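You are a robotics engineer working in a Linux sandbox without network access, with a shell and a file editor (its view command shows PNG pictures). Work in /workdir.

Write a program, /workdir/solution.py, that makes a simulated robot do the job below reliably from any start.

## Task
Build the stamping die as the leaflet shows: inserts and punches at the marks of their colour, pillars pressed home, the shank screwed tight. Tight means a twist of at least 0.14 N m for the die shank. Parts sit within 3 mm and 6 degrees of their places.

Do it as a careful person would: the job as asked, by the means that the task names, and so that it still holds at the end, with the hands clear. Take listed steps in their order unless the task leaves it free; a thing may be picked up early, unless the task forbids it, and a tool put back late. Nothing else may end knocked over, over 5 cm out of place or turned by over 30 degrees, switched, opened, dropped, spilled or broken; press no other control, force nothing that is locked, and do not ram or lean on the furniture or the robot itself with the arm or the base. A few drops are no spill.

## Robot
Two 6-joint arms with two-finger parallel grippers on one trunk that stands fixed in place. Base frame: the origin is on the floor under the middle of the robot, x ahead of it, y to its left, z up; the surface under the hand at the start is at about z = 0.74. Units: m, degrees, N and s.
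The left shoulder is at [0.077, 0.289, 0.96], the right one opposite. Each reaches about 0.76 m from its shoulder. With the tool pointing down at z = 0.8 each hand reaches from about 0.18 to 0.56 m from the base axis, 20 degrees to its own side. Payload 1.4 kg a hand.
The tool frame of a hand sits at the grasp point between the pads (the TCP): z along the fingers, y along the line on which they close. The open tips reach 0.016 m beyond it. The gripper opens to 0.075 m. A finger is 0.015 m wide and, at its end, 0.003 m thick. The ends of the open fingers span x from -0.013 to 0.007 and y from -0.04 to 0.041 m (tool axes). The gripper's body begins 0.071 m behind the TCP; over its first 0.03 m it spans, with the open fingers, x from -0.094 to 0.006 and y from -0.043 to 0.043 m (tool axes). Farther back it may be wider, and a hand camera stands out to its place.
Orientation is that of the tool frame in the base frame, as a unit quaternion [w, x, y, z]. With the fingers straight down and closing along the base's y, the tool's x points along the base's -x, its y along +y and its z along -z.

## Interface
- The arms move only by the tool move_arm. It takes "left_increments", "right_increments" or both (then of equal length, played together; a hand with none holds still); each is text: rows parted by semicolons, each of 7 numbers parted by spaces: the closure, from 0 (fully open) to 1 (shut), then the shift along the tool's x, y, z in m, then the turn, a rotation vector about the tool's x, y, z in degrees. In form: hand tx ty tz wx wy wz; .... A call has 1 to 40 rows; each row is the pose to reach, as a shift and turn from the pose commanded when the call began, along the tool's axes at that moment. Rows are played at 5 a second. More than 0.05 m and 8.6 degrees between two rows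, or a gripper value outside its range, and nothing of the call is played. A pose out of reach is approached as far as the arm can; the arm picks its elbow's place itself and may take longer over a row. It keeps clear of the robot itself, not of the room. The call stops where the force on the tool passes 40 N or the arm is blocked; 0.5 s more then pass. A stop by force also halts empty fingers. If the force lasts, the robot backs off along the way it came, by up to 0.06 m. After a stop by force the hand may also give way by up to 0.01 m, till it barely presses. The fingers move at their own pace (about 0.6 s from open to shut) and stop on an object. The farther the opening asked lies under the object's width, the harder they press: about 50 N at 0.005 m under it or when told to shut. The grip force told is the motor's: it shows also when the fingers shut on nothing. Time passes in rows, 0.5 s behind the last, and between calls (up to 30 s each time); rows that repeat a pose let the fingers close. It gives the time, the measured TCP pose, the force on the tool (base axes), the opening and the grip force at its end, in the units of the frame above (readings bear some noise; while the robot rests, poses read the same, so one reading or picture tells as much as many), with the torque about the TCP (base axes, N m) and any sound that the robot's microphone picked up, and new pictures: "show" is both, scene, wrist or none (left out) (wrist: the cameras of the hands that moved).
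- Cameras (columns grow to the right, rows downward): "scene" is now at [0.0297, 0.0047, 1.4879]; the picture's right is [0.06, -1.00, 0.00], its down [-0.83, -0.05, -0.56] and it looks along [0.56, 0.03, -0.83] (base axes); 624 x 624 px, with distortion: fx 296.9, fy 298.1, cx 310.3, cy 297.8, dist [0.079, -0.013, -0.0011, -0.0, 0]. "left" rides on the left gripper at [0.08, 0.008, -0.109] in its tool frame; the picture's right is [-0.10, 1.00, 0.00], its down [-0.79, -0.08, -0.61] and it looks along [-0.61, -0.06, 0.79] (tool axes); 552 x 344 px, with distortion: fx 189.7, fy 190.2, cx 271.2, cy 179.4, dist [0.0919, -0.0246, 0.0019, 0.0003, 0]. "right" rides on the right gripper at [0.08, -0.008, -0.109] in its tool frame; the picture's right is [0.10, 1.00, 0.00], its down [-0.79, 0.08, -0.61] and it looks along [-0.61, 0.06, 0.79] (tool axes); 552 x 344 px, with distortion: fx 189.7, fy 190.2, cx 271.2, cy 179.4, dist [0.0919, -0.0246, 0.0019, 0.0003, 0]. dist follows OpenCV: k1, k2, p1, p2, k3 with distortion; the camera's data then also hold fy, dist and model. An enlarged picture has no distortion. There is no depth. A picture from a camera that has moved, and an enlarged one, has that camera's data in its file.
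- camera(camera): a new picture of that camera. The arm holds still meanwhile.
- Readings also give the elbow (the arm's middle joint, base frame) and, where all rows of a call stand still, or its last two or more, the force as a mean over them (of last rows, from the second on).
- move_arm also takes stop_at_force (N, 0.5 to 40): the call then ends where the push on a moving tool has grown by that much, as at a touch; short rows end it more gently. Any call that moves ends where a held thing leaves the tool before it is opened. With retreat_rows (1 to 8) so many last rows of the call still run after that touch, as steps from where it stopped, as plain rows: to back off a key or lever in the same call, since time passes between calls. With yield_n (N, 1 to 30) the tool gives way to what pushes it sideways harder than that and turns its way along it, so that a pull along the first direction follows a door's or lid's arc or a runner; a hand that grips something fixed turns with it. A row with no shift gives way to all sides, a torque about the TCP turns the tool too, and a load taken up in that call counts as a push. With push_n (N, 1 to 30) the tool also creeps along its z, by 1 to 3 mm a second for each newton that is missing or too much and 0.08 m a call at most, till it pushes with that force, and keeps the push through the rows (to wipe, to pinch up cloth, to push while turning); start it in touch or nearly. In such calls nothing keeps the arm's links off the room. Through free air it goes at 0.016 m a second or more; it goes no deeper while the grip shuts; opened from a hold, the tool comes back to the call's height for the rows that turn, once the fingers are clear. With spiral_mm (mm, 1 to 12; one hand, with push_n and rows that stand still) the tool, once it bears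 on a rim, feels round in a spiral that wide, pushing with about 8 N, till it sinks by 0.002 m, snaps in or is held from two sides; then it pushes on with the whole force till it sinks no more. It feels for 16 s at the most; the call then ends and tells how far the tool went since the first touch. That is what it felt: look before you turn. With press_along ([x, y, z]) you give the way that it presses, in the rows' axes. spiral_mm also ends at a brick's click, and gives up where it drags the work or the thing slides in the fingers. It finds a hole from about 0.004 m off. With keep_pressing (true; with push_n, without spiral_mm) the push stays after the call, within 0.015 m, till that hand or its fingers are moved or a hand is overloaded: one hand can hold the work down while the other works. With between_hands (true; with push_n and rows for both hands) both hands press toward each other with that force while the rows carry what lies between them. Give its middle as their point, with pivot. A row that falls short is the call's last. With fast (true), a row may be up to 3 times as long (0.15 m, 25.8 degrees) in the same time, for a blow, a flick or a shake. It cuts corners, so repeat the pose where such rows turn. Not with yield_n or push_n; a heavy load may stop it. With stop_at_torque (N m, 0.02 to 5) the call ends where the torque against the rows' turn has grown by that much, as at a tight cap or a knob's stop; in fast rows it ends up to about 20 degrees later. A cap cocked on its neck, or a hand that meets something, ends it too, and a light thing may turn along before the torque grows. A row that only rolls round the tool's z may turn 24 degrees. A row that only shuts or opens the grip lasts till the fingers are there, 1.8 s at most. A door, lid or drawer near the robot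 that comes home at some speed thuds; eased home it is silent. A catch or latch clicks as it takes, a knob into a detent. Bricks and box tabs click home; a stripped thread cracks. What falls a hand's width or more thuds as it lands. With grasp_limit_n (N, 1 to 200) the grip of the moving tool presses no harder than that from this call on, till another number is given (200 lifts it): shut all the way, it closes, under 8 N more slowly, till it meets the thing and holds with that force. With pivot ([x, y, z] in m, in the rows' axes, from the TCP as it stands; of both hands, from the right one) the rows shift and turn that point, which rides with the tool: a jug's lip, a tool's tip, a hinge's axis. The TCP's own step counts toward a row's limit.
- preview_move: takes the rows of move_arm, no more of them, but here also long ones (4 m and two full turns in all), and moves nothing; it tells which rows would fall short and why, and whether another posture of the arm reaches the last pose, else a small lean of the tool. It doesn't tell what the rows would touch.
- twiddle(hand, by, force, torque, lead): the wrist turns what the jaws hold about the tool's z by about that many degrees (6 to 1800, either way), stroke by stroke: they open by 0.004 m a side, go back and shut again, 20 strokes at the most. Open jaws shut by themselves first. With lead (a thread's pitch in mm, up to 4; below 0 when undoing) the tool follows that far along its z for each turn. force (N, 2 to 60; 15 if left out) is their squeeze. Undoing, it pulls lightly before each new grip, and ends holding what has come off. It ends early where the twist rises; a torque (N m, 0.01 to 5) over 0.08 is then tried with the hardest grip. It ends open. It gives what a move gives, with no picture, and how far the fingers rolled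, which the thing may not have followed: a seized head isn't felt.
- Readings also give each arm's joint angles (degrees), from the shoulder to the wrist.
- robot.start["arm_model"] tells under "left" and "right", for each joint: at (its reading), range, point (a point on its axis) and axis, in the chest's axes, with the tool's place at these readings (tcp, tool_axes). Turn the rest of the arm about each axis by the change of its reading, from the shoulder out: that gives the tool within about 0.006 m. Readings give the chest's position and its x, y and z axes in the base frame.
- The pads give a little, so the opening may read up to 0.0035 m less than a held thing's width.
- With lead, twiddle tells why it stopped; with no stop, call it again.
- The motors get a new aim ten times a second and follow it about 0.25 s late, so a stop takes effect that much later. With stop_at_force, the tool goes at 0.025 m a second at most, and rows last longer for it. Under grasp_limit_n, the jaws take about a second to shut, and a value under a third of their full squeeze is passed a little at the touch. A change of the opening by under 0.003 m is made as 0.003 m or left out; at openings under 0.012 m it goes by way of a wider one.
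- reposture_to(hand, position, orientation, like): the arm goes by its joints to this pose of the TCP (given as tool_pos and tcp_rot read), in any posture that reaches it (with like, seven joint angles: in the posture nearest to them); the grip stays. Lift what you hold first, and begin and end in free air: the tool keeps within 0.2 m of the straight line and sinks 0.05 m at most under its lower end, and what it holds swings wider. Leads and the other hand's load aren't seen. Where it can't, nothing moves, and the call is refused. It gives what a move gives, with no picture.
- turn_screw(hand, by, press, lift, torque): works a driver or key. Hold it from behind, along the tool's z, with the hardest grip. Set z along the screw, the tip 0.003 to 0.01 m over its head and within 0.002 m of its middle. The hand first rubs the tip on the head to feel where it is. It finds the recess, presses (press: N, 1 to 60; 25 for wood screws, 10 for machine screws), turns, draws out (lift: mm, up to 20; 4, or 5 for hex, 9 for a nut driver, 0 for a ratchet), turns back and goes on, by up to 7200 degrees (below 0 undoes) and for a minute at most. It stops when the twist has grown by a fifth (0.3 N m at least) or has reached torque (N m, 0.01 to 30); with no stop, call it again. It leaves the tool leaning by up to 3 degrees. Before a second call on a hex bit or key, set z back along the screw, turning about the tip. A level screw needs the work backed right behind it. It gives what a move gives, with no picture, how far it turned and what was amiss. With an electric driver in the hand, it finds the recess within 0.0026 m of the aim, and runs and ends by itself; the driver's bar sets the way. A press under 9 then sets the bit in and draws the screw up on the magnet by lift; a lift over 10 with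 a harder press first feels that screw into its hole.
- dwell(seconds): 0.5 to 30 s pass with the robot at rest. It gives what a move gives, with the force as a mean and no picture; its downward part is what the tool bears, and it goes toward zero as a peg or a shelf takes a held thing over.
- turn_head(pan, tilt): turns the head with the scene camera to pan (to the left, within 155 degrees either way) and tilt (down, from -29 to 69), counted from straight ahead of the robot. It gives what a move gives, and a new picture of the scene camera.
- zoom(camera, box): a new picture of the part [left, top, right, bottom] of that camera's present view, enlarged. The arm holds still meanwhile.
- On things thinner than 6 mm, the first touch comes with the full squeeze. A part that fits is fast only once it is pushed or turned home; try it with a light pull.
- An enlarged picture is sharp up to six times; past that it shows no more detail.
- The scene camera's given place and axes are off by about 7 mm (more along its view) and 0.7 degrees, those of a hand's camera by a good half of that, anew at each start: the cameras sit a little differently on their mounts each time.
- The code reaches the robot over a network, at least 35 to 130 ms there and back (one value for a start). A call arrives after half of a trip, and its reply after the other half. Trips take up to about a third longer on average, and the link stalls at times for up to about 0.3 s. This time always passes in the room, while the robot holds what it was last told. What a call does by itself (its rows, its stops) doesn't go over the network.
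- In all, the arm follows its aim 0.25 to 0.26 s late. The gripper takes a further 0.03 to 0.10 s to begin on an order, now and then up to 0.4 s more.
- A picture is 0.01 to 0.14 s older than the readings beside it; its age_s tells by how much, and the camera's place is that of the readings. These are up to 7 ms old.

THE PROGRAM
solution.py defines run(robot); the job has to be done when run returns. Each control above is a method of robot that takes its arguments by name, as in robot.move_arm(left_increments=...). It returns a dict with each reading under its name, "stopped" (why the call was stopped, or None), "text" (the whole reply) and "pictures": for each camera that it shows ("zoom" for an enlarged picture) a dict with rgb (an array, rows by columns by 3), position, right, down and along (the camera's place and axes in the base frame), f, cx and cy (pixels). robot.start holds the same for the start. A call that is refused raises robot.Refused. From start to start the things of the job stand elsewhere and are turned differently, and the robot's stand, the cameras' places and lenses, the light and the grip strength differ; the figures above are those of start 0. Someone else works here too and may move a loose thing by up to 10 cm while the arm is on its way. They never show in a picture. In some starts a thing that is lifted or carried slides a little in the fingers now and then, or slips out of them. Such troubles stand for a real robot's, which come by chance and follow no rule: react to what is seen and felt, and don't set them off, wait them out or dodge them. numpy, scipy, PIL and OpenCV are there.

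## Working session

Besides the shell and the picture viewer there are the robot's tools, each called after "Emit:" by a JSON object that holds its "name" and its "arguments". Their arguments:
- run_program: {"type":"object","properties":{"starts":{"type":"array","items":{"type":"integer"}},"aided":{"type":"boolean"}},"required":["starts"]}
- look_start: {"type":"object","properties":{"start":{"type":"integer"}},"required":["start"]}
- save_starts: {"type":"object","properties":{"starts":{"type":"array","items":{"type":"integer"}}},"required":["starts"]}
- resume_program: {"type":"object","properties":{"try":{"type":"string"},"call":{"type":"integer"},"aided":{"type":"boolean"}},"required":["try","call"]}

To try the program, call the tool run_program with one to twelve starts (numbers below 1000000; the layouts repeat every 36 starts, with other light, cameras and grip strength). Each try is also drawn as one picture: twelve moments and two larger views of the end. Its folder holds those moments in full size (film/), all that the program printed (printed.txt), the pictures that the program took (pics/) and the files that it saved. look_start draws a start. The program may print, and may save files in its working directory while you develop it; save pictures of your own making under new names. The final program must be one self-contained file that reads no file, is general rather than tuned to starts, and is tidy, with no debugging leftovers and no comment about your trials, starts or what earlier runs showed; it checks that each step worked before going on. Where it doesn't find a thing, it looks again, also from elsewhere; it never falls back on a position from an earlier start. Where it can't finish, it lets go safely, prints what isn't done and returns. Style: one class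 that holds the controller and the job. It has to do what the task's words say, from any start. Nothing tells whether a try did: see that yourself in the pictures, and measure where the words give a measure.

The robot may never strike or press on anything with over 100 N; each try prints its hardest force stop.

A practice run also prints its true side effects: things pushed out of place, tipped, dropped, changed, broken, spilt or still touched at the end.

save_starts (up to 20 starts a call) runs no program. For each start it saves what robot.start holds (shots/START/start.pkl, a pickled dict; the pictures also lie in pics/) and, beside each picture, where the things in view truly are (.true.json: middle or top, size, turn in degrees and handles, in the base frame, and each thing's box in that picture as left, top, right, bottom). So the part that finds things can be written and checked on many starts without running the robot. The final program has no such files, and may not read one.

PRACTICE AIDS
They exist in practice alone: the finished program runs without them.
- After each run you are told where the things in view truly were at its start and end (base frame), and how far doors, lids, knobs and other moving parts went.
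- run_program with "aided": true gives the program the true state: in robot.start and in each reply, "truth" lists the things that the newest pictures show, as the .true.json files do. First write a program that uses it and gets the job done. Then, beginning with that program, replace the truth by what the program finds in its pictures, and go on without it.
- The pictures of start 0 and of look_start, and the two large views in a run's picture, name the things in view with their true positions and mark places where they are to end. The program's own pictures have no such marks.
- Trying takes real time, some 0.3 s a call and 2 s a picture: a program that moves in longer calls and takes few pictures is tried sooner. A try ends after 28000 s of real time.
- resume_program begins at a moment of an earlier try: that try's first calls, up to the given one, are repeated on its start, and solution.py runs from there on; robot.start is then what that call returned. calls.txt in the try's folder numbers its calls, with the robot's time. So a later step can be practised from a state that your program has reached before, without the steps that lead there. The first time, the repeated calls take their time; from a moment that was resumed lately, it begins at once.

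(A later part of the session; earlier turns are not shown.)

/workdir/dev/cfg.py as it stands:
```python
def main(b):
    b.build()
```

```bash
cd /workdir && cat src/f_handle.py
```

```text
    # ---- planning grips

    def handiest(self, hand, stops, opening, obstacles, needed, push=0.0):
        """Of several series of tool poses the easiest that keeps clear: its cost and its index."""
        joints = self.joints_for(hand, stops)
        costs = strain(joints).max(1)
        costs += min(self.failures, 2) * self.random.random(len(stops))  # a new try goes another way
        points, best = self.hand_skin(hand, opening), (np.inf, None)
        for index in np.argsort(costs):
            if costs[index] >= best[0]:
                break
            room = self.room(hand, joints[index], points, obstacles, TABLE - 12, push)
            if room > needed:
                best = min(best, (costs[index] + max(1 - room / (4 * needed), 0), index), key=lambda option: option[0])
        return best

    def plan(self, part, source=None, target=None, stances=None):
        """The easiest way to take a part from where it is, or from a source, and to fit it at a target; else None."""
        how, fitting, obstacles, plans = HANDLING[part.kind], HANDLING[part.name], self.obstacles(part), []
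        source = part.pose if source is None else source
        push = 0 if how.short else PRESS[2] if part.name == "pillar" else 1.5 * fitting.push
        if target is not None:
            skews = [skew for skew in how.skews if skew != 90 or part.name in RACKED]
            stances = stances or itertools.product(how.tilts, skews)
            target = target @ at(yaw=fitting.turns) @ inv(SHAPES[part.kind].rest)
            target = at(z=np.linspace(how.short, fitting.rise, 3)) @ target[:, None]
        for hand, (tilt, skew) in itertools.product(self.arms, stances or itertools.product(ANY_TILT, how.skews)):
            poses = grips(part.kind, tilt, skew)
            if carry(poses[0], PALM_SKIN)[:, 2].min() < 2.5:
                continue
            takes = (source @ poses)[:, None]
            takes = np.concatenate([at(z=part.draw()) @ takes, backed(takes, np.linspace(0, APPROACH, 3))], 1)
            leaves = takes if target is None else target @ poses[0]
            least = [strain(self.joints_for(hand, stops)).max(1).min() for stops in (takes, leaves)]
            plans.append(Record(hand=hand, takes=takes, leaves=leaves, poses=poses, twist=at(),
                                span=how.across if skew == 90 else how.width,
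                                cost=(tilt / 35) ** 2 + 1.5 * (skew == 90 and target is not None),
                                bound=least[0] if target is None else sum(least)))
        best = None
        for plan in sorted(plans, key=lambda plan: plan.cost + plan.bound):
            if plan.cost + plan.bound >= (best.cost if best else np.inf):
                break
            cost, leave = 0, 0
            if target is not None:
                cost, leave = self.handiest(plan.hand, plan.leaves, plan.span, obstacles, 0.5, push)
            for margin in (9, 5):
                plan.opening = min(plan.span + 2 * margin, OPEN)
                more, take = self.handiest(plan.hand, plan.takes, plan.opening, obstacles, 2.5)
                if take is not None:
                    break
            plan.cost += cost + more + (9 - margin) / 4
            if plan.cost < (best.cost if best else np.inf):
                best, plan.grip = plan, plan.poses[take]
                plan.turn = at(yaw=fitting.turns[leave] - how.turns[take])
        return best

    # ---- taking hold

    def see_perched(self, view, part, kind, pose):
        """The match, near a pose, for a part that rests in or on other things."""
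        fit = align(view, [(SHAPES[kind], pose)], self.obstacles(part) + view.own, pose @ at(z=HANDLING[kind].height),
                    (3.5, 3.5, 1.5, 0.5, 0.5, 1))
        pose = fit.move @ pose
        off_colour = kind in RACKED and likeness(view, view.colours, SHAPES[kind], pose) < 0.2
        return Record(kind=kind, pose=pose, support=0 if off_colour else fit.support)

    def find_closely(self, hand, part):
        """Corrects the part's pose with the hand's camera, and makes sure that it is about where it was."""
        view = self.look(hand, corners_of([body(part)]), 18)
        kind, pose = part.kind, part.pose
        if part.state == "loose":
            fit = self.spot(view, part, 22)
        else:
            fit = self.see_perched(view, part, kind, pose)
            fit = fit if fit.support > 0.35 else None
        if fit:
            part.kind, part.pose = fit.kind, fit.pose
        elif part is not self.shoe and (part.state == "loose" or self.failures > 1):
            part.lose(pose)
        part.just_seen = bool(fit)
        if not fit or fit.kind != kind or np.abs(vector_of(inv(pose) @ fit.pose)).max() > 10:
            raise Trouble(f"the {part.name} is not where it was")

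    def approach(self, hand, part, grip, opening):
        """Looks at the part closely and brings the hand, so far open, above a pose given in the part's frame."""
        arm, above = self.arms[hand], backed(part.pose @ grip, APPROACH)
        self.use(hand)
        arm.opening = OPEN
        direct = (in_sight(above @ arm.eye, corners_of([body(part)]))
                  and self.room(hand, self.joints_for(hand, above), self.hand_skin(hand), self.obstacles()) > 4)
        if direct:
            self.travel(hand, above)
        elif not self.visit(hand, part.pose[:3, 3], (0, 0, 190)):
            raise Trouble(f"there is no view of the {part.name}")
        self.find_closely(hand, part)
        if part.state == "loose" and not self.failures:
            self.check_ground(hand, part.pose[:3, 3])
        arm.opening = opening
        if not direct:
            self.travel(hand, backed(part.pose @ grip, APPROACH))

    def settle(self, hand, goal, within, point=(0, 0, 0)):
        """Repeats a move until a point of the tool is about that near its goal, asking a little less each time."""
        for leeway in (1, 1.2, 1.5, 2, 2.5):
            if norm(self.miss(hand, goal, point) * [1, 1, 0.5]) < within * leeway:
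                break
            self.glide(hand, goal)

    def holds(self, hand):
        return -5.5 < self.width(hand) - self.arms[hand].span < 3

    def clasp(self, hand, part, span):
        """Shuts the fingers and makes sure that they have the part, which is that wide between them."""
        self.set_opening(hand, 0)
        felt, twin = self.width(hand) + 1, TWINS.get(part.kind)
        self.arms[hand].span = felt if part.state == "propped" and felt > 8 else span
        if twin and part.state == "loose" and abs(felt - HANDLING[twin].width) < 1.2:
            part.kind, part.just_seen = twin, True
            raise Trouble(f"the {part.name} lies otherwise than it seemed to")
        if not self.holds(hand):
            if part.state == "racked":
                part.lose(part.pose)
            raise Trouble(f"the fingers missed the {part.name}")

    def grasp(self, part, plan):
        """Closes the fingers on the part."""
        hand, arm, how = plan.hand, self.arms[plan.hand], HANDLING[part.kind]
        self.approach(hand, part, plan.twist @ plan.grip, plan.opening + abs(heading(plan.twist)) * 0.7)
        part.pose = part.pose @ plan.twist
        goal = part.pose @ plan.grip
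        if slack(self.joints_for(hand, at(z=[0, part.draw()]) @ goal)).min() < -3:
            raise Trouble(f"the {part.name} is too far off for this grip")
        self.glide(hand, backed(goal, how.depth + 6), 10)
        part.just_seen = False
        self.glide(hand, goal, 6)
        self.settle(hand, goal, 1.3)
        off = vector_of(inv(goal) @ self.tool(hand)) * [1, 0, 1, 0, 1, 0]
        if norm(off[:3]) > 5:
            raise Trouble(f"the fingers do not get down to the {part.name}")
        self.clasp(hand, part, plan.span)
        if part.state == "racked":
            part.home = part.pose
        arm.held, arm.grip, arm.snags = part, inv(plan.grip @ motion(off)), 0
        part.traces, self.heard = [], ""

    def lift(self, hand):
        """Draws the held part straight up until it is free."""
        part = self.arms[hand].held
        self.glide(hand, at(z=part.draw()) @ self.tool(hand), 6, HANDLING[part.kind].weight * UP)

    def see_grip(self, hand, view, jarred=False):
        """Measures how the held part sits between the fingers; it may have slid down, or turned if it was jarred."""
        arm, tool = self.arms[hand], self.tool(hand, view.source)
        spread, fits = (2, 0.7, 2, 0.5, 5 if jarred else 1.5, 0.5), []
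        for drop in np.arange(0, HANDLING[arm.held.kind].depth - 1, 6):
            pose = at(z=-drop) @ tool @ arm.grip
            fit = align(view, [(SHAPES[arm.held.kind], pose)], view.own, tool @ at(z=10), spread)
            fits.append((fit.support - (drop > 0) * 0.06, fit.move @ pose))
        support, pose = max(fits, key=lambda fit: fit[0])
        if support < 0.35:
            raise Trouble(f"the {arm.held.name} is not seen in the fingers")
        arm.grip = inv(tool) @ pose

    def release(self, hand, rise):
        """Lets go of the part where it is and draws the hand up."""
        arm = self.arms[hand]
        self.lean(hand, np.zeros(3))
        part, pose = arm.held, self.tool(hand)
        part.pose, arm.held = pose @ arm.grip, None
        self.set_opening(hand, arm.span + SLACK)
        self.glide(hand, at(z=rise) @ pose, 9)

    def lean(self, hand, force):
        """Changes the force on what the tool touches, staying where it is."""
        rows = int(norm(force - self.arms[hand].force) / 3) + 1
        self.follow(hand, np.tile(self.joints(hand), (rows, 1)), force, False)

    # ---- moving things about the bench

    def free_places(self, hand, part, reserved):
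        """For one spot after another, those handy for the hand first, the poses where the part stands clear of all."""
        spots = np.stack(np.meshgrid(*[np.arange(low, high, 20) for low, high in zip(*BENCH)]), -1).reshape(-1, 2)
        costs = np.abs(norm(spots - SHOULDERS[hand][:2], axis=1) - 400) + 0.25 * norm(spots - part.pose[:2, 3], axis=1)
        costs += 30 * min(self.failures, 3) * self.random.random(len(spots))
        points, obstacles = skin(SHAPES[part.kind], 10), self.obstacles(part) + list(reserved)
        for spot in spots[np.argsort(costs)[:1200]]:
            poses = at(*spot, TABLE, yaw=np.arange(0, 360, 30))
            poses = poses[self.inland(carry(poses, points)) > 20]
            poses = [pose for pose in poses if clearance(carry(pose, points), obstacles, 35) >= 28]
            if poses:
                yield np.array(poses)

    def landing(self, hand, reserved=(), suits=lambda pose: True):
        """A free place that suits, at which the hand can stand the part that it holds."""
        arm = self.arms[hand]
        for places in itertools.islice(self.free_places(hand, arm.held, reserved), 150):
            for lean in HANDLING[arm.held.kind].leans:
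                poses = places @ inv(arm.grip @ at(pitch=lean) if lean else arm.grip)
                stops = at(z=[0, 25]) @ poses[:, None]
                easy = np.flatnonzero(strain(self.joints_for(hand, stops)).max(1) < 2.5)
                while len(easy):
                    _, best = self.handiest(hand, stops[easy], arm.span, self.obstacles(), 1.0)
                    if best is None:
                        break
                    if suits(places[easy[best]]):
                        return poses[easy[best]]
                    easy = np.delete(easy, best)
        raise Trouble(f"there is no place to set the {arm.held.name} down")

    def shoves(self, part):
        """Ways to move a part with a fingertip: a plate towed by an end hole, anything else pushed from behind.

        Each has the tip's place in the part's frame, its direction, and the part's poses on the way, a STRIDE apart.
        """
        lengths = STRIDE * np.arange(1, 20)
        if part.kind in PLATES:
            for end, bearing in itertools.product((0, 180), range(-100, 101, 20)):
                hole = at(yaw=end) @ at(POSTS[1])
                towed = [part.pose @ hole]
                way = at(yaw=heading(towed[0]) + bearing)[:3, 0]
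                for length in lengths:
                    drawbar = TRAIL * towed[-1][:3, 0] + STRIDE * way
                    towed.append(at(*(towed[0][:3, 3] + length * way), yaw=bearing_of(drawbar)))
                yield hole[:3, 3] + (HANDLING[part.kind].height - 4) * UP, way, np.array(towed[1:]) @ at(POSTS[0])
            return
        shape = SHAPES[part.kind], at()
        middle = (corners_of([shape]).min(0) + corners_of([shape]).max(0)) / 2
        for back in at(yaw=np.arange(0, 360, 30))[:, :3, 0]:
            tip = next(tip for tip in middle + np.arange(0, 200, 2)[:, None] * back if clearance(tip, [shape]) > 10)
            way = unit(-part.pose[:3, :3] @ back * [1, 1, 0])
            yield np.r_[tip[:2], 4], way, at(*((lengths[:, None] - 6) * way).T) @ part.pose

    def plan_shove(self, hand, part):
        """The shortest shove to where the part can be gripped: the tool in its frame, the shift, and where it ends."""
        points, obstacles, options = skin(SHAPES[part.kind], 10), self.obstacles(part), []
        shore, gap = min(self.inland(carry(part.pose, points)), 10), min(self.gap(part, part.kind, part.pose) - 1, 5)
        for tip, way, poses in self.shoves(part):
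            clear = itertools.takewhile(lambda cloud: clearance(cloud, obstacles) > gap and self.inland(cloud) >= shore,
                                        carry(poses, points))
            options += [(count, tip, way, poses) for count in range(3, len(list(clear)) + 1, 2)]
        yaws, tilts = np.array(list(itertools.product(range(0, 360, 15), range(-10, 56, 5)))).T
        for count, tip, way, poses in sorted(options, key=lambda option: option[0]):
            if self.plan(part, poses[count - 1]) and self.plan(part, poses[count - 3]):
                hooks, shift = at(*tip) @ pointing(yaws, tilts) @ at(1.5, 0, -FINGER[0, 0]), count * STRIDE * way
                starts = part.pose @ hooks
                stops = np.stack([starts, backed(starts, APPROACH), at(*shift / 2) @ starts, at(*shift) @ starts], 1)
                _, best = self.handiest(hand, stops, 0, obstacles, 2.5, 4)
                if best is not None:
                    return hooks[best], shift, poses[count - 1]
        part.lose(part.pose)
        raise Trouble(f"the {part.name} cannot be reached")

    def shove(self, part):
        """Moves a part that no hand can grip where it lies, with the shut fingertips."""
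        hand = self.nearest_hand(part.pose)
        hook, shift, end = self.plan_shove(hand, part)
        self.approach(hand, part, hook, 0)
        push = 3.0 * (part.kind in PLATES)
        for hop in HOPS[:5]:
            goal = part.pose @ at(*np.multiply(hop, 1.5)) @ hook
            self.glide(hand, at(z=12) @ goal, force=np.zeros(3))
            self.settle(hand, at(z=12) @ goal, 1.0)
            part.just_seen = False
            self.glide(hand, goal, 4, -0.7 * push * UP, False)
            if self.miss(hand, goal)[2] < 3:
                break
        self.lean(hand, push * (unit(shift) - UP))
        self.glide(hand, at(*shift) @ goal, 5, free=False)
        self.lean(hand, np.zeros(3))
        self.glide(hand, at(z=30) @ self.tool(hand), 5)
        part.traces = []
        part.lose(end)
        self.review()
        if part.pose is None:
            self.hunt(part)

    def twists(self, part):
        """Turns, the least first, that the closing fingers can give a part: about its upright axis, or toward level."""
        points, obstacles, how = skin(SHAPES[part.kind], 10), self.obstacles(part), HANDLING[part.kind]
        yield at()
        if part.state == "propped":
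            pinch, level = at(z=how.height - how.depth / 2), vector_of(inv(part.pose) @ upright(part.pose))
            yield from pinch @ motion(np.outer((0.5, 1), level)) @ inv(pinch)
        for yaw in (15, -15, 30, -30, 50, -50)[:6 if part.name == "guide" else 4 * ("insert" in part.name)]:
            if clearance(carry(part.pose @ at(yaw=np.linspace(0, yaw, 5)), points), obstacles) > 2:
                yield at(yaw=yaw)

    def plan_pickup(self, part):
        """Any way to pick the part up, or None."""
        for twist in [] if part.pose is None else self.twists(part):
            plan = self.plan(part, part.pose @ twist)
            if plan:
                plan.twist = twist
                return plan
        return None

    def pick_up(self, part):
        """Lifts a part with any grip, after a shove if need be; gives the hand."""
        plan = self.plan_pickup(part)
        if plan is None:
            self.shove(part)
            plan = self.plan_pickup(part)
        if plan is None:
            raise Trouble(f"the {part.name} cannot be reached")
        self.grasp(part, plan)
        self.lift(plan.hand)
        return plan.hand

    def take(self, part, **purpose):
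        """Lifts a part with a grip that serves the purpose, after moving it to where there is one; gives the plan."""
        plan = self.plan(part, **purpose)
        if plan is None and part.state != "racked":
            self.set_down(self.pick_up(part), suits=lambda pose: all(
                self.plan(part, pose @ at(yaw=yaw), **purpose) for yaw in (-5, 5)))
            plan = self.plan(part, **purpose)
        if plan is None:
            raise Trouble(f"there is no way to take the {part.name}")
        self.grasp(part, plan)
        self.lift(plan.hand)
        return plan

    def put_away(self, hand):
        """Returns the held part to the rack, or puts it on a free place of the bench."""
        arm = self.arms[hand]
        part, best = arm.held, None
        self.withdraw(hand)
        if part.kind in RACKED:
            self.see_grip(hand, self.look(hand, corners_of([self.held_body(hand)]), 30), True)
            goals = part.home @ at(yaw=HANDLING[part.kind].turns) @ inv(arm.grip)
            _, best = self.handiest(hand, at(z=[0, DRAW]) @ goals[:, None], arm.span, self.obstacles(), 0.5)
        if best is None:
            self.set_down(hand)
            return
        goal = goals[best]
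        self.travel(hand, at(z=DRAW) @ goal)
        for height in (RACK_TOP - RACKED[part.kind], RACK_TOP - RACKED[part.kind] - 8):  # a punch has a thin nose
            goal = self.enter(hand, goal, height, HOPS[:3] if part.kind == "pillar" else HOPS)
            if goal is None:
                raise Trouble(f"the {part.name} does not go back into the rack")
        self.glide(hand, goal, 5, free=False)
        self.see_grip(hand, self.look(hand, corners_of([self.held_body(hand)]), 30), True)
        if norm((self.held_body(hand)[1] - part.home)[:3, 3]) > 8:
            raise Trouble(f"the {part.name} is not in its hole of the rack")
        self.release(hand, DRAW)
        part.pose, part.state = part.home, "racked"

    def set_down(self, hand, reserved=(), suits=lambda pose: True):
        """Stands the held part on a free place of the bench that suits, and lets go."""
        arm = self.arms[hand]
        part, goal = arm.held, self.landing(hand, reserved, suits)
        self.travel(hand, at(z=25) @ goal)
        self.glide(hand, at(z=-3) @ goal, 5, -UP, False)
        self.release(hand, max(corners_of([(SHAPES[part.kind], goal @ arm.grip)])[:, 2].max() - goal[2, 3] + 25, 25))
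        part.pose, part.state = levelled(part.pose), "loose"

    def let_go(self, hand):
        """As a last resort, lowers the held part over free ground until it rests on something, and lets go."""
        arm = self.arms[hand]
        part = arm.held
        self.withdraw(hand)
        with suppress(Trouble):
            self.travel(hand, at(z=25) @ self.landing(hand))
        pose = self.tool(hand)
        gap = carry(pose, self.hand_skin(hand, arm.span))[:, 2].min() - TABLE - 3
        path = self.line(hand, pose, at(z=-gap) @ pose, 5)
        for joints in itertools.takewhile(lambda joints: slack(joints) > 0, path):
            self.follow(hand, joints[None], free=False)
            if self.miss(hand, self.tool(hand, joints))[2] > 6:
                break
        self.release(hand, 25)
        part.lose(part.pose)

    def turn_over(self, part):
        """Gives a fallen part a quarter turn and stands it on the bench."""
        after, rest = FALLS[part.kind].after, SHAPES[part.kind].rest
        plan = self.take(part, stances=RIGHTING)
        arm = self.arms[plan.hand]
        arm.grip = arm.grip @ inv(plan.turn) @ rest @ inv(SHAPES[after].rest)
        part.kind = after
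        self.set_down(plan.hand)

    def shoe_way(self):
        """Where both hands reach the shoe well, with the ground swept on the way and what stands on it."""
        start = self.shoe.pose
        spots = np.vstack([start[:2, 3], list(itertools.product(range(260, 420, 10), range(-130, 130, 10)))])
        left, right = (norm(spots - shoulder[:2], axis=1) for shoulder in SHOULDERS.values())
        excesses = (right - 415) / 15, (left - 440) / 30, (295 - spots[:, 0]) / 20
        costs = sum(np.maximum(excess, 0) ** 2 for excess in excesses)
        costs += norm(spots - start[:2, 3], axis=1) / 150 + 0.5 * (np.arange(len(spots)) > 0)
        foot = carry(start, outline(196, 92, 0))
        others = {part: cloud_of(part.kind, part.pose, 10) for part in self.known() if part is not self.shoe}
        best = Record(cost=np.inf)
        for index in np.argsort(costs):
            if costs[index] >= best.cost:
                break
            target = at(*(spots[index] - start[:2, 3])) @ start
            end = carry(target, outline(196, 92, 0))
            swept = solid(np.vstack([ring + z * UP for ring in (foot, end) for z in (0, 150)])), at()
            berth = block(196, 92, 0, 0, 150), target
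            blocking = [part for part, cloud in others.items() if clearance(cloud, [swept], 14) < 14
                        or clearance(cloud, [berth], 60) < (22 if part.state == "loose" else 55)]
            cost = costs[index] + 1.2 * len(blocking)
            if cost < best.cost and all(part.state == "loose" for part in blocking) and self.inland(end) > 5:
                best = Record(cost=cost, target=target, blocking=blocking, swept=swept)
        if best.cost == np.inf:
            raise Trouble("there is no room for the shoe within reach")
        return best

    def slide_shoe(self, way):
        """Clears the way, grips the shoe by the ridge between its slots and drags it."""
        for part in way.blocking:
            self.set_down(self.pick_up(part), [way.swept])
        plan, shift = self.plan(self.shoe, target=way.target), (way.target - self.shoe.pose)[:3, 3]
        if plan is None:
            raise Trouble("the shoe is out of reach")
        hand, plan.opening = plan.hand, 2 * SLOTS[1] - 3.5
        self.grasp(self.shoe, plan)
        start, drag = self.tool(hand), 5 * unit(shift) + 6 * UP
        self.lean(hand, drag)
        self.glide(hand, at(*shift) @ start, 7, free=False)
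        self.release(hand, 40)

    def bring_shoe(self):
        """Slides the shoe, which is too heavy to lift, until it stands where both hands reach it."""
        for near_enough in (8, 20, 20, 30):
            self.retrieve()
            way = self.shoe_way()
            if norm((way.target - self.shoe.pose)[:3, 3]) < near_enough:
                break
            self.slide_shoe(way)
            self.review()
```

```bash
cd /workdir && cat src/d_robot.py
```

```text
# ---------------------------------------------------------------- the robot and the job

STIFFNESS = np.array([80.0, 80.0, 80.0, 10.0, 10.0, 10.0])  # N m for each radian
FRICTION = np.array([0.2, 0.38, 0.22, 0.2, 0.2, 0.15])  # degrees that a joint stays behind its aim
OPEN = 75.0
SLACK = 4.0  # how much wider than a part the fingers open to let go
APPROACH = 50.0  # how far above a part the hand stops to look
HOVER = 16.0  # how far over a rim a held part stops for a look, at least
DRAW = 50.0  # how far a part is drawn up out of the rack
ANY_TILT = range(-35, 56, 5)
RACK_TILT = range(-10, 46, 5)  # the parts of the rack cannot be brought nearer first
RIGHTING = ((50, 0), (-40, 180))  # tilts and skews of grips that leave room for a quarter turn
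HOPS = ((0, 0), (1.7, 0), (-1.7, 0), (0, 1.3), (0, -1.3), (3.4, 0), (-3.4, 0),
        (2, 1.5), (2, -1.5), (-2, 1.5), (-2, -1.5), (5, 0))  # where a part that lands on a rim feels for its hole
PRESS = (18, 23, 28, 33)  # the pushes tried on a pillar
RESTING = (3, 3, 3, 0.4, 0.4, 4)  # how far a thing on the table may be from a rough match
DIE_SPREAD = (2.5, 2.5, 2.5, 0.6, 0.6, 0.5)
SCENE_SPREAD = (3, 3, 5, 0.7, 0.7, 3)
BASE_SPREAD = (2, 2, 1.5, 0.3, 0.5, 0.1)
JOINT_SPREAD = (0.6, 0.9, 0.9, 2.5, 1.8, 2)
TIP_SPREAD = (1.5, 1.5, 1.5, 0.4, 0.4, 0.4)
BASE_LEAN = (0, 0, 0, 0, -0.9, 0)
MIDFIELD = (365, 0, -200)  # the place, from its shoulder, where an arm's readings are truest
BENCH = (124, -620), (820, 850)  # the corners of the area that is searched
GRID = 5.0  # the cell of a map of the bench
TRIES = 12  # how often a step is begun before the job is given up
STRIDE = 10.0  # the step in which shoves are planned
TRAIL = 105.0  # how far behind the hole a towed plate has its pivot
INSERTS = [colour + " insert" for colour in MARKS]
PUNCHES = [colour + " punch" for colour in MARKS]
RACKED = {"pillar": 5, **dict.fromkeys(PUNCHES, 5), "shank": 23}  # heights of their lower ends
PLATES = ("stripper", "top plate", "holder")
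LOOSE = (*PLATES, "guide", "guide", "spring", "spring", "bush", "bush", *INSERTS)
ORDER = (*INSERTS, "guide", "guide", "pillar", "pillar", "stripper", "spring", "spring", "bush", "bush", "holder",
         *PUNCHES, "top plate", "shank")


def handling(width, height, depth, seat=0, rims=(), symmetry=180, weight=0.0, push=4.0, proud=3.5,
             tilts=range(-10, 26, 5), across=None, leans=(0,), short=0):
    """How a kind of part is gripped and fitted.

    The fingers close on its width, or with a skew of 90 degrees across that, and reach down from its top by depth.
    It rests at the height seat above the bench, or by up to proud above that, and on its way down it has to pass
    rims at the given heights. It is let go so far short of its seat. Set down with one of the leans, it still stands.
    """
    return Record(width=width, height=height, depth=depth, seat=seat, rims=rims, weight=weight, push=push,
                  proud=proud, tilts=tilts, across=across, leans=leans, short=short, turns=np.arange(0, 360, symmetry),
                  skews=(0, 90) if across else (0, 180) if symmetry == 360 else (0,),
                  rise=max(rims, default=seat) - seat + max(HOVER, 0.75 * depth))


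def fallen_handling(name):
    way = FALLS[name]
    middle = carry(SHAPES[name].rest, [way.hold])[0, 2]
    reach = min(7, middle - 1.5)
    return handling(way.width, middle + reach, 2 * reach, symmetry=way.symmetry, weight=HANDLING[way.kind].weight,
                    short=10 * ("punch" in name))


HANDLING = {
    "shoe": handling(32, 24, 10, symmetry=360),
    "guide": handling(10, 28, 7, 8, (24,), weight=1.6),
    "pillar": handling(14, 116, 34, 8, (24,), 15, 1.4, 9, tilts=RACK_TILT),
    "stripper": handling(56, 10, 8.5, 36, (124,), weight=5.8),
    "spring": handling(26, 32, 15, 46, (124,), 15, 0.4, 2),
    "bush": handling(21, 22, 12, 78, (124,), 15, 0.4, 2, leans=(0, -12, 12)),
    "holder": handling(56, 10, 8.5, 82, (124, 100), weight=5.8),
    "top plate": handling(56, 14, 11, 104, (124,), weight=2.8),
    "shank": handling(27.5, 48, 33, 107, (118,), 15, 1.3, proud=8, tilts=RACK_TILT),
    **dict.fromkeys(INSERTS, handling(25, 25, 8, 8, (24,), weight=0.5, across=21)),
    **dict.fromkeys(PUNCHES, handling(19, 67, 10, 37, (92, 46), weight=0.7, tilts=RACK_TILT, across=15)),
}
HANDLING |= {name: fallen_handling(name) for name in FALLS}


def read_pose(position, matrix):
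    left, _, right = np.linalg.svd(matrix)
    pose = at(*1000 * np.asarray(position))
    pose[:3, :3] = left @ right
    return pose


def camera_pose(picture):
    return read_pose(picture["position"], np.transpose([picture["right"], picture["down"], picture["along"]]))


def make_view(rgb, pose, focal, centre, **more):
    smooth = cv2.GaussianBlur(rgb.astype(np.float32), (0, 0), 0.7)
    return Record(rgb=rgb, smooth=smooth, colours=colour_maps(smooth), edges=edge_maps(smooth),
                  pose=pose, focal=focal, centre=np.asarray(centre), **more)


def read_bench(layer, points):
    """The values of a map of the bench at these points."""
    return read_maps(layer[None], 0, ((points[..., :2] - BENCH[0]) / GRID)[..., ::-1])


def body(part):
    return SHAPES[part.kind], part.pose


def corners_of(bodies):
    return np.vstack([carry(pose, piece.corners) for shape, pose in bodies for piece in shape.solids])


def cloud_of(kind, pose, step):
    """Points all over a kind of part at a pose, about a step apart."""
    return carry(pose, skin(SHAPES[kind], step))


def hopped(tool, hop):
    """A pose of the tool shifted on the level, along its x and across that."""
    ahead = unit(tool[:3, 0] * [1, 1, 0])
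    return at(*(hop[0] * ahead + hop[1] * np.cross(UP, ahead))) @ tool


def upright(pose):
    """A frame at the same place and heading whose z is vertical."""
    return at(*pose[:3, 3], yaw=heading(pose))


def levelled(pose):
    """The pose stood flat on the table below it."""
    return at(*pose[:2, 3], TABLE, yaw=heading(pose))


def grounded(pose, view):
    """The pose slid along the line of sight until it stands flat on the table."""
    sight = pose[:3, 3] - view.pose[:3, 3]
    return at(*(pose[:3, 3] + sight * (TABLE - pose[2, 3]) / sight[2]), yaw=heading(pose))


class Part:
    """A thing on the bench.

    Its state is fixed, loose, propped on other things, racked, stuck short of its seat, or fitted.
    Its kind is its name, or the way it lies if it has fallen over. Its pose is None while it is lost.
    Its traces are where it was lost and then where it was wrongly thought to be.
    """

    def __init__(self, name, pose=None, state="loose"):
        self.name, self.kind, self.pose, self.state = name, name, pose, state
        self.seat, self.home, self.traces, self.just_seen = None, pose, [], False

    def lose(self, last):
        self.pose, self.state = None, "loose"
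        self.traces.append(last[:2, 3])

    def ruled_out(self, pose, radius=12):
        """Whether the part was wrongly thought to be about there."""
        return any(norm(place - pose[:2, 3]) < radius for place in self.traces[1:])

    def kinds(self):
        """The ways it can lie about."""
        stands = self.name == "pillar" or self.name not in RACKED
        return [self.name] * stands + [kind for kind, way in FALLS.items() if way.kind == self.name]

    def draw(self):
        """How far it has to go straight up to come free."""
        return {"racked": DRAW, "loose": 12}.get(self.state, max(HANDLING[self.kind].rise, 25))


class Trouble(Exception):
    """A step did not work."""


def grips(kind, tilt, skew=0):
    """The tool's poses in a part's frame, one for each turn that leaves the part the same."""
    how, lean = HANDLING[kind], np.radians(tilt)
    pads = how.height - how.depth + how.depth / 2 * np.cos(lean) + 6.4 * abs(np.sin(lean))
    return at(z=pads) @ pointing(how.turns + skew, tilt) @ at(z=how.depth / 2 - FINGER[0, 0])


def strain(joints):
    """How awkward a posture is; infinite where the arm cannot take it."""
    margins = np.nan_to_num(np.minimum(joints - JOINT_LOW, JOINT_HIGH - joints), nan=-99)
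    cost = (np.clip(1 - margins / [20, 15, 30, 15, 30, 15], 0, 1) ** 2).sum(-1) * 2 + (joints[..., 5] / 250) ** 2
    return np.where(margins.min(-1) > 2, cost, np.inf)


def give(hand, joints, force):
    """How far the joints give while the tool exerts this force."""
    torque = (jacobian(hand, joints)[..., :3] * np.asarray(force)[..., None, :]).sum(-1) / 1000
    return np.degrees(torque / STIFFNESS)


def tight(loads):
    """Whether the twists felt while screwing (N m) show a tight screw."""
    return loads[-1] >= 0.4 or min(loads[-4:]) >= 0.22


def eased(count):
    """Shares of a way, with a gentle start and end."""
    share = np.arange(1, count + 1) / count
    return share - 0.6 * np.sin(2 * np.pi * share) / (2 * np.pi)


class DieBuilder:
    """Finds the parts, learns the errors of arms and cameras, and builds the die step by step."""

    def __init__(self, robot):
        self.robot = robot
        self.reading = robot.start
        self.lenses = robot.start["pictures"]
        self.gains = {name: white_balance(picture["rgb"]) for name, picture in self.lenses.items()}
        self.scene_error = np.eye(4)
        self.scene_pose = camera_pose(self.lenses["scene"])
        self.arms = {}
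        for hand in SHOULDERS:
            mount = inv(self.read_tool(hand)) @ camera_pose(self.lenses[hand])
            self.arms[hand] = Record(mount=mount, eye=mount, base=np.eye(4), offsets=np.zeros(6), tip=np.eye(4),
                                     aim=self.joints(hand), lag=np.zeros(6), trim=np.zeros(6), force=np.zeros(3),
                                     lost=False, opening=OPEN, held=None, grip=None, span=None, snags=0)
        self.parts = [Part("leaflet", state="fixed"), Part("rack", state="fixed"), *map(Part, ("shoe", *LOOSE))]
        self.leaflet, self.rack, self.shoe = self.parts[:3]
        self.shoe.seat = np.eye(4)
        self.sightings = []
        self.stations = {}
        self.mat, self.clutter, self.before, self.scene = None, None, None, None
        self.heard = ""
        self.failures = 0
        self.random = np.random.default_rng(0)

    # ---- where the hands are

    def read_tool(self, hand):
        matrix = Rotation.from_quat(np.roll(self.reading[hand + "_tcp_rot"], -1)).as_matrix()
        return read_pose(self.reading[hand + "_tool_pos"], matrix)

    def joints(self, hand):
        return inverse(hand, self.read_tool(hand))

    def tool(self, hand, joints=None):
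        """The true pose of the tool at these joint readings, by default the present ones."""
        arm = self.arms[hand]
        return arm.base @ forward(hand, (self.joints(hand) if joints is None else joints) + arm.offsets) @ arm.tip

    def joints_for(self, hand, pose):
        arm = self.arms[hand]
        return inverse(hand, inv(arm.base) @ pose @ inv(arm.tip)) - arm.offsets

    def nearest_hand(self, pose):
        return min(self.arms, key=lambda hand: norm(pose[:3, 3] - SHOULDERS[hand]))

    def width(self, hand):
        return 1000 * self.reading[hand + "_opening"]

    # ---- moving

    def play(self, hand, aims, **options):
        """Sends joint aims as rows."""
        arm = self.arms[hand]
        for first in range(0, len(aims), 24):
            chunk = np.asarray(aims[first:first + 24])
            steps = vector_of(inv(forward(hand, arm.aim)) @ forward(hand, chunk)) * [1e-3, 1e-3, 1e-3, 1, 1, 1]
            text = ";".join(" ".join(f"{value:.6f}" for value in (1 - arm.opening / OPEN, *step)) for step in steps)
            self.reading = self.robot.move_arm(**{hand + "_increments": text}, **options)
            arm.aim = chunk[-1]
            self.heard += self.reading.get("heard") or ""
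            if self.reading["stopped"] or "out of reach" in self.reading["text"]:
                arm.aim, arm.force, arm.lost = self.joints(hand), np.zeros(3), True
                raise Trouble(self.reading["stopped"] or "a move fell short")

    def regain(self, hand):
        """Makes the arm's aim known again after a call that ended early or moved the arm by itself."""
        arm, pose = self.arms[hand], self.read_tool(hand)
        try:
            self.reading = self.robot.reposture_to(hand=hand, position=list(pose[:3, 3] / 1000), orientation=list(
                np.roll(Rotation.from_matrix(pose[:3, :3]).as_quat(), 1)))
        except self.robot.Refused:
            return
        arm.aim, arm.lost = inverse(hand, pose), False

    def follow(self, hand, path, force=None, free=True):
        """Takes the joints along a path, allowing for friction and for the force that the tool is to exert."""
        arm = self.arms[hand]
        force = arm.force if force is None else np.asarray(force, float)
        place, lags = self.joints(hand), []
        for joints in path:
            moving = np.abs(joints - place) > 0.1
            arm.lag = np.where(moving, np.sign(joints - place) * FRICTION, arm.lag)
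            place = np.where(moving, joints, place)
            lags.append(arm.lag + arm.trim)
        forces = np.linspace(arm.force, force, len(path) + 1)[1:]
        arm.force = force
        self.play(hand, self.limited(hand, path + give(hand, path, forces) + lags))
        if free and self.tool(hand)[2, 3] < self.tool(hand, path[-1])[2, 3] + 8:
            arm.trim = np.clip(arm.trim + 0.35 * (path[-1] - self.joints(hand)), -1.5, 1.5)

    def limited(self, hand, aims):
        """The aims, with more put in wherever a step would be too long for one row."""
        aims = np.vstack([self.arms[hand].aim, aims])
        poses = forward(hand, aims)
        steps = vector_of(inv(poses[:-1]) @ poses[1:])
        counts = np.maximum(norm(steps[:, :3], axis=1) / 45, norm(steps[:, 3:], axis=1) / 6.5).astype(int) + 1
        return np.vstack([np.linspace(a, b, count + 1)[1:] for a, b, count in zip(aims, aims[1:], counts)])

    def line(self, hand, start, goal, pace):
        """Joints along a straight way of the tool, at so many mm a row."""
        way = vector_of(inv(start) @ goal)
        count = int(max(norm(way[:3]), 6 * norm(way[3:])) / pace) + 2
        return self.joints_for(hand, start @ motion(eased(count)[:, None] * way))

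    def glide(self, hand, goal, pace=8.0, force=None, free=True):
        """Takes the tool straight to a pose; it is free if it touches nothing on the way."""
        path = self.line(hand, self.tool(hand), goal, pace)
        if slack(path).min() < -4:
            raise Trouble("a straight move leaves the arm's reach")
        self.follow(hand, path, force, free)

    def miss(self, hand, goal, point=(0, 0, 0)):
        """How far a point that rides with the tool is from where the goal would have it."""
        return (carry(self.tool(hand), [point]) - carry(goal, [point]))[0]

    def set_opening(self, hand, opening):
        arm = self.arms[hand]
        arm.opening = float(np.clip(opening, 0, OPEN))
        self.play(hand, [arm.aim])

    # ---- keeping clear

    def known(self):
        """The things whose place is known."""
        return [part for part in self.parts if part.pose is not None]

    def obstacles(self, *leave_out):
        """The bodies of the known things, but for those in the hands."""
        leave_out += tuple(arm.held for arm in self.arms.values())
        return [body(part) for part in self.known() if part not in leave_out]

    def held_body(self, hand):
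        arm = self.arms[hand]
        return SHAPES[arm.held.kind], self.tool(hand) @ arm.grip

    def hand_skin(self, hand, opening=None):
        """Points all over the hand and what it holds, or over the empty hand at some opening."""
        arm = self.arms[hand]
        if opening is None and arm.held:
            return np.vstack([self.hand_skin(hand, arm.span), cloud_of(arm.held.kind, arm.grip, 7)])
        return np.vstack([PALM_SKIN, skin(fingers(arm.opening if opening is None else opening), 5)])

    def routes(self, hand, start, goal):
        """Joint paths from start to goal, from the direct one to ones that draw up and in at both ends."""
        def drawn(joints, rise):
            pose = self.tool(hand, joints)
            inward = unit((SHOULDERS[hand] - pose[:3, 3]) * [1, 1, 0])
            shifts = at(*(np.arange(0, 200, 20)[:, None] * inward).T)[:, None]
            options = self.joints_for(hand, shifts @ [backed(pose, rise), at(z=rise) @ pose]).reshape(-1, 6)
            return next((option for option in options if slack(option) > 3), joints - [0, rise / 8, 0, 0, 0, 0])

        low = min(self.tool(hand, joints)[2, 3] for joints in (start, goal))
        for height in (None, low + 40, low + 80, 915, 955, 1000, 1050):
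            stops = [start, goal]
            if height:
                stops[1:1] = [drawn(joints, max(height - self.tool(hand, joints)[2, 3], 0)) for joints in stops]
            legs = np.abs(np.diff(stops, axis=0) * [1, 1, 0.8, 0.6, 0.6, 0.6]).max(1) + 1e-3
            lengths = np.cumsum([0, *legs])
            way = eased(int(lengths[-1] / 2.6) + 2) * lengths[-1]
            yield np.transpose([np.interp(way, lengths, column) for column in np.transpose(stops)])

    def room(self, hand, joints, points, obstacles, floor=TABLE, push=0.0):
        """The least gap that the hand's points and the forearm keep at these joints, also while pushing down."""
        arm = self.arms[hand]
        chain = arm.base @ np.array(frames(hand, np.atleast_2d(joints) + arm.offsets))
        cloud = carry(chain[-1] @ arm.tip, points)
        forearm = carry(chain[2], np.linspace([-60, 0, 60], LINKS[3], 8))
        aims = forward(hand, joints + give(hand, joints, -push * UP) if push else joints)
        return min(clearance(cloud, obstacles), clearance(cloud[:, len(PALM_SKIN):], [CROSSBAR]),
                   clearance(forearm, obstacles, 65) - 40,
                   clearance(carry(aims, HULL), [TRUNK]) + min(self.failures, 3),
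                   cloud[..., 2].min() - floor, cloud[:, :len(PALM_SKIN), 2].min() - TABLE)

    def travel(self, hand, goal):
        """Goes to a pose through free air."""
        if self.arms[hand].lost:
            self.regain(hand)
        start, end = self.joints(hand), self.joints_for(hand, goal)
        if slack(end) < -2:
            raise Trouble("a pose is out of reach")
        points, obstacles = self.hand_skin(hand), self.obstacles()
        wanted = min(18, 0.8 * self.room(hand, np.array([start, end]), points, obstacles))
        best, widest = None, -np.inf
        for path in self.routes(hand, start, end):
            room = self.room(hand, path, points, obstacles)
            if room > widest:
                best, widest = path, room
            if room >= wanted:
                break
        if widest < min(wanted, 2):
            raise Trouble("there is no free way to a pose")
        self.follow(hand, best)
        if norm(self.miss(hand, goal)) > 22:
            raise Trouble("the hand is held up on its way")

    def withdraw(self, hand):
        """Draws the hand up until it is clear of everything, as far as the arm reaches."""
        points, obstacles = self.hand_skin(hand), self.obstacles()
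        poses = backed(self.tool(hand), np.arange(20, 150, 10))
        goal = None
        for pose, joints in zip(poses, self.joints_for(hand, poses)):
            if slack(joints) < 0:
                break
            goal = pose
            if self.room(hand, joints, points, obstacles) > 14:
                break
        if goal is not None:
            self.glide(hand, goal, free=False)

    def use(self, working):
        """Takes the other hands out of the way and out of the scene camera's view."""
        for hand, shoulder in SHOULDERS.items():
            side = np.sign(shoulder[1])
            goal = self.tool(hand, inverse(hand, at(130, side * 590, 1000) @ pointing(side * 50, 5)))
            if hand != working and norm(self.miss(hand, goal)) > 50:
                self.travel(hand, goal)
```

```bash
cd /workdir && cat dev/tg; ls runs | tail -30; for r in 063; do for d in runs/${r}_start*; do b=$(basename $d); ALL=1 dev/tg $b 0 9999 200 | grep -B1 -A5 "enter guide" | grep -E "enter guide|press guide" ; done; done
```

```text
#!/bin/bash
# tg RUN a b [width] : condensed trace for calls a..b ; ALL=1 keeps moves
f=$(ls -d /workdir/runs/$1* | head -1)/trace.txt
P="glide|travel |lean|TEXT|see_die|free_hands| take | enter .*\[-?0\. +-?0\. +-?0\.\]"; [ -n "$ALL" ] && P="stops so far: [0-9]+$"
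awk -F'[][ ]' -v a=${2:-0} -v b=${3:-99999} '$2>=a && $2<=b' $f | awk -v p="$P" '/!!/ || $0 !~ p' 2>/dev/null | sed -E 's/np.float64\(([0-9.]+)\)/\1/g; s/array//g; s/ +/ /g' | cut -c1-${4:-150}
060_start199
060_start90
060_start92
060_start93
060_start94
060_start97
061_start126
061_start128
061_start129
061_start156
061_start192
061_start90
061_start92
061_start94
062_start111
062_start112
062_start113
062_start114
062_start115
062_start117
062_start123
062_start124
063_start115
063_start123
063_start130
063_start131
063_start132
063_start133
063_start144
063_start145
[237 t474 f246] enter guide left [ 0. -0. 0.]
[239 t476 f246] press guide True '' 4.0 [ 0.5 -1.9 -0.3]
[279 t532 f252] enter guide left [-3.3 0. 0.9]
[281 t534 f252] press guide True '' 4.0 [ 3.5 -2.9 3.8]
[337 t689 f341] enter guide right [-0. 0. 0.]
[339 t691 f341] press guide True '' 4.0 [-0.4 -0.6 -1. ]
[195 t393 f251] enter guide left [-1.7 0. -0.2]
[197 t395 f251] press guide True '' 4.0 [ 2.9 -1. 0.3]
[234 t449 f258] enter guide left [-1.5 0. 0.7]
[236 t451 f258] press guide True '' 4.0 [-1.4 -0.1 2.5]
[205 t376 f247] enter guide left [0. 0. 0.]
[207 t378 f247] press guide True '' 4.0 [ 0.4 -1.2 -2. ]
[227 t411 f253] enter guide left [0. 0. 0.]
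[229 t413 f253] press guide True '' 4.0 [ 0.7 0.5 -1.4]
[201 t420 f247] enter guide left [-0. -0. -0.]
[203 t422 f247] press guide True '' 4.0 [ 0.5 1.4 -1.3]
[254 t523 f306] enter guide left [0. 0. 0.]
[256 t525 f306] press guide True '' 4.0 [ 0.3 -0. -1.5]
[247 t525 f258] enter guide left [-0. 1.3 0. ]
[249 t527 f258] press guide True '' 4.0 [-0.2 0.6 1.7]
[276 t570 f264] enter guide left [-1.7 -0. -0.2]
[278 t572 f264] press guide True '' 4.0 [ 1.6 -1. -1.6]
[205 t417 f254] enter guide left [ 0. 0. -0.]
[207 t419 f254] press guide True '' 4.0 [ 1. -2. 2.8]
[236 t464 f260] enter guide left [1.7 0. 0.3]
[238 t466 f260] press guide True '' 4.0 [3. 0.3 1. ]
[213 t451 f298] enter guide left [0. 0. 0.]
[215 t453 f298] press guide True '' 4.0 [-0. 0.7 -1.1]
[254 t519 f309] enter guide left [ 0. -0. 0.]
[256 t521 f309] press guide True '' 4.0 [ 0.6 0.8 -1.5]
[207 t411 f252] enter guide left [-0. -0. 0.]
[209 t413 f252] press guide True '' 4.0 [ 1.7 0.1 -0.6]
[248 t483 f262] enter guide left [0. 0. 0.]
[250 t485 f262] press guide True '' 4.0 [-0.3 1.2 -1.8]
```

```bash
cd /workdir && for r in 063; do for d in runs/${r}_start*; do b=$(basename $d); echo $b; ALL=1 dev/tg $b 0 9999 200 | awk '/take guide/{on=1} on&&/glide/&&/ C /{printf "%s | ", $0} /enter guide/{on=0; print ""}' | sed -E 's/\[[0-9]+ t[0-9]+ f[0-9]+\] glide \[ ?[-0-9.]+ [-0-9.]+ ([-0-9.]+) ?\] C [0-9.]+/\1/g' ; done; done; cat dev/harness.py | head -80
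```

```text
063_start115
0.5 | 
7.6 | -0.7 | 6.8 | -0.5 | 6.4 | -1.5 | 6.3 | -0.8 | 6.1 | 0.4 | 6.2 | -0.8 | 4. | 
1.2 | 
063_start123
13.4 | -1.1 | 13.1 | 1.5 | 1.2 | 
15.4 | -3.6 | 5. | -2.1 | 4. | 
063_start130
0.9 | 
-0.3 | 
063_start131
-0.1 | 
0.9 | 
063_start132
14.7 | -0.6 | 14.9 | 1.3 | 12.8 | 1. | 11. | 0.9 | 2.6 | 
13.9 | -0.8 | 13.8 | 1.4 | -0. | 
063_start133
3.9 | 
16.1 | 0.3 | 1.6 | 
063_start144
0.9 | 
0.6 | 
063_start145
1.1 | 
0.2 | 
"""dev wrapper: logs replies and fits, pickles the state at checkpoints, resumes from one."""
import sys,os,pickle,time,traceback,importlib
sys.path.insert(0,'/workdir/dev')
import lib
from lib import *
class Spy:
    def __init__(s,robot,n=0): s._r=robot; s.start=robot.start; s.Refused=robot.Refused; s.n=n; s.log=[]
    def __getattr__(s,name):
        f=getattr(s._r,name)
        def call(**k):
            s.n+=1; r=f(**k)
            d={a:b for a,b in r.items() if a not in('pictures','truth')}; d.update(n=s.n,call=name,args=k,aims={h:a.aim.copy() for h,a in G.b.arms.items()})
            s.log.append(d)
            if r.get('truth'):
                for t in (r['truth']['things'] if isinstance(r['truth'],dict) else r['truth']): G.truth.setdefault(t['name'],[]); G.truth[t['name']]=[u for u in G.truth[t['name']] if u['n']==s.n]+[dict(t,n=s.n)]
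            X=[l for l in r['text'].split('\n') if not l.startswith(('left_','right_','time','chest','head','left joints','right joints'))]
            if X and name not in('zoom','turn_head'): tr('TEXT',name,' | '.join(X)[:400])
            return r
        return call
class G: fits=[]; views=[]; b=None; truth={}
_align=lib.align
def align(view,bodies,others,pivot,spread):
    r=_align(view,bodies,others,pivot,spread)
    if not hasattr(view,'no'):
        view.no=len(G.views); G.views.append(dict(jpg=cv2.imencode('.jpg',view.rgb[:,:,::-1],[1,97])[1],focal=view.focal,centre=view.centre,camera=view.camera,source=view.source,call=G.b.robot.n))
    G.fits.append(dict(view=view.no,pose=view.pose.copy(),bodies=bodies,others=others,pivot=pivot,spread=spread,move=r.move,support=r.support,by=sys._getframe(1).f_code.co_name))
    return r
lib.align=align
def say(*a):
    print(f'[{G.b.robot.n} t{G.b.reading["time_s"]:.0f} f{len(G.fits)}]',*[np.round(x,2) if isinstance(x,(float,np.floating)) else x for x in a],flush=True)
lib.say=say; lib.G=G
def checkpoint(b=None):
    b=G.b; d={k:v for k,v in vars(b).items() if k!='robot'}
    if b.scene is not None: d['scene']=Record(**{k:(v.astype(np.int8) if k=='news' else v) for k,v in vars(b.scene).items() if k not in('smooth','colours','edges','soft','no')})
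    if b.before is not None: d['before']=Record(smooth=b.before.smooth.round().astype(np.uint8),things=b.before.things)
    pickle.dump(d,open(f'state_{b.robot.n}.pkl','wb'))
lib.checkpoint=checkpoint
def truth(*names):
    sh=G.truth['die shoe'][-1]; S=at(*np.array(sh['centre'][:2])*1000,740,yaw=sh['yaw'])
    for k,T in G.truth.items():
        for t in T:
            if any(n in k for n in names): say('TRUE',k,'n',t['n'],carry(inv(S),[np.array(t['centre'])*1000])[0].round(1),'size',np.array(t['size'])*1000,'z',np.array(t['foot_top_z'])*1000-740,'yaw',t['yaw']-sh['yaw'],'tilt',t['tilt'],{a:b for a,b in t.items() if a not in('name','centre','size','yaw','tilt','foot_top_z','box','n')})
lib.truth=truth
TR=None
def tr(*a):
    TR.write(f'[{G.b.robot.n} t{G.b.reading["time_s"]:.0f} f{len(G.fits)}] '+' '.join(str(np.round(x,2) if isinstance(x,(float,np.floating)) else x) for x in a)+'\n'); TR.flush()
def traced(name,fmt):
    if not hasattr(DieBuilder,name): return
    f=getattr(DieBuilder,name)
    def g(self,*a,**k):
        n=len(G.fits)
        try: r=f(self,*a,**k)
        except Trouble as e:
            if not hasattr(e,'told'): e.told=1; tr('!!',name,e)
            raise
        try:
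            o=fmt(self,r,G.fits[n:],*a,**k)
            if o is not None: tr(name,*o)
        except Exception as e: tr(name,'fmt',repr(e))
        return r
    setattr(DieBuilder,name,g)
def fs(F): return [f"{vector_of(inv(f['pivot'])@f['move']@f['pivot']).round(1)} s{f['support']:.2f}" for f in F]
exec(open('/workdir/dev/trace.py').read())
def run(robot):
    global TR
    TR=open('trace.txt','w')
    cfg={}; exec(open('/workdir/dev/cfg.py').read(),vars(lib),cfg); t0=time.time()
    state=cfg.get('STATE')
    spy=Spy(robot,int(state.split('_')[-1][:-4]) if state else 0)
    if state:
        b=DieBuilder.__new__(DieBuilder); vars(b).update(pickle.load(open('/workdir/runs/'+state,'rb'))); b.robot=spy; inflate(b)
    if state:
        for p in b.parts:
            if not hasattr(p,'name'): p.name=p.kind; p.last=None; p.home=p.pose if p.state=='racked' else None
        for a in b.arms.values():
            if not hasattr(a,'span'): a.span=a.held and HANDLING[a.held.kind].width
    else: b=DieBuilder(spy)
    G.b=b
    try: cfg['main'](b)
    except BaseException: traceback.print_exc(file=sys.stdout)
```

```bash
cd /workdir && ls runs/063_start115/ | head -50; cat dev/cfg.py; cat dev/ed.py; sed -n 80,120p dev/harness.py
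```

```text
calls.txt
film
film.png
log.pkl
pics
printed.txt
solution.py
state_106.pkl
state_133.pkl
state_157.pkl
state_185.pkl
state_215.pkl
state_245.pkl
state_314.pkl
state_346.pkl
state_374.pkl
state_397.pkl
state_424.pkl
state_43.pkl
state_449.pkl
state_472.pkl
state_499.pkl
state_519.pkl
state_550.pkl
state_576.pkl
state_597.pkl
state_625.pkl
state_650.pkl
state_678.pkl
state_703.pkl
state_820.pkl
state_823.pkl
trace.txt
def main(b):
    b.build()
def sub(f,a,b):
    f='/workdir/src/'+[n for n in __import__('os').listdir('/workdir/src') if n.startswith(f+'_')][0]
    s=open(f).read(); assert s.count(a)==1,(f,s.count(a),a); open(f,'w').write(s.replace(a,b))
def cut(f,a,z,b):
    f='/workdir/src/'+[n for n in __import__('os').listdir('/workdir/src') if n.startswith(f+'_')][0]
    s=open(f).read(); i=s.index(a); j=s.index(z,i) if z else len(s); open(f,'w').write(s[:i]+b+s[j:])
    except BaseException: traceback.print_exc(file=sys.stdout)
    finally:
        checkpoint(); pickle.dump(dict(log=spy.log,fits=G.fits,views=G.views),open('log.pkl','wb')); say('real',round(time.time()-t0),'cpu',round(time.process_time()))
```

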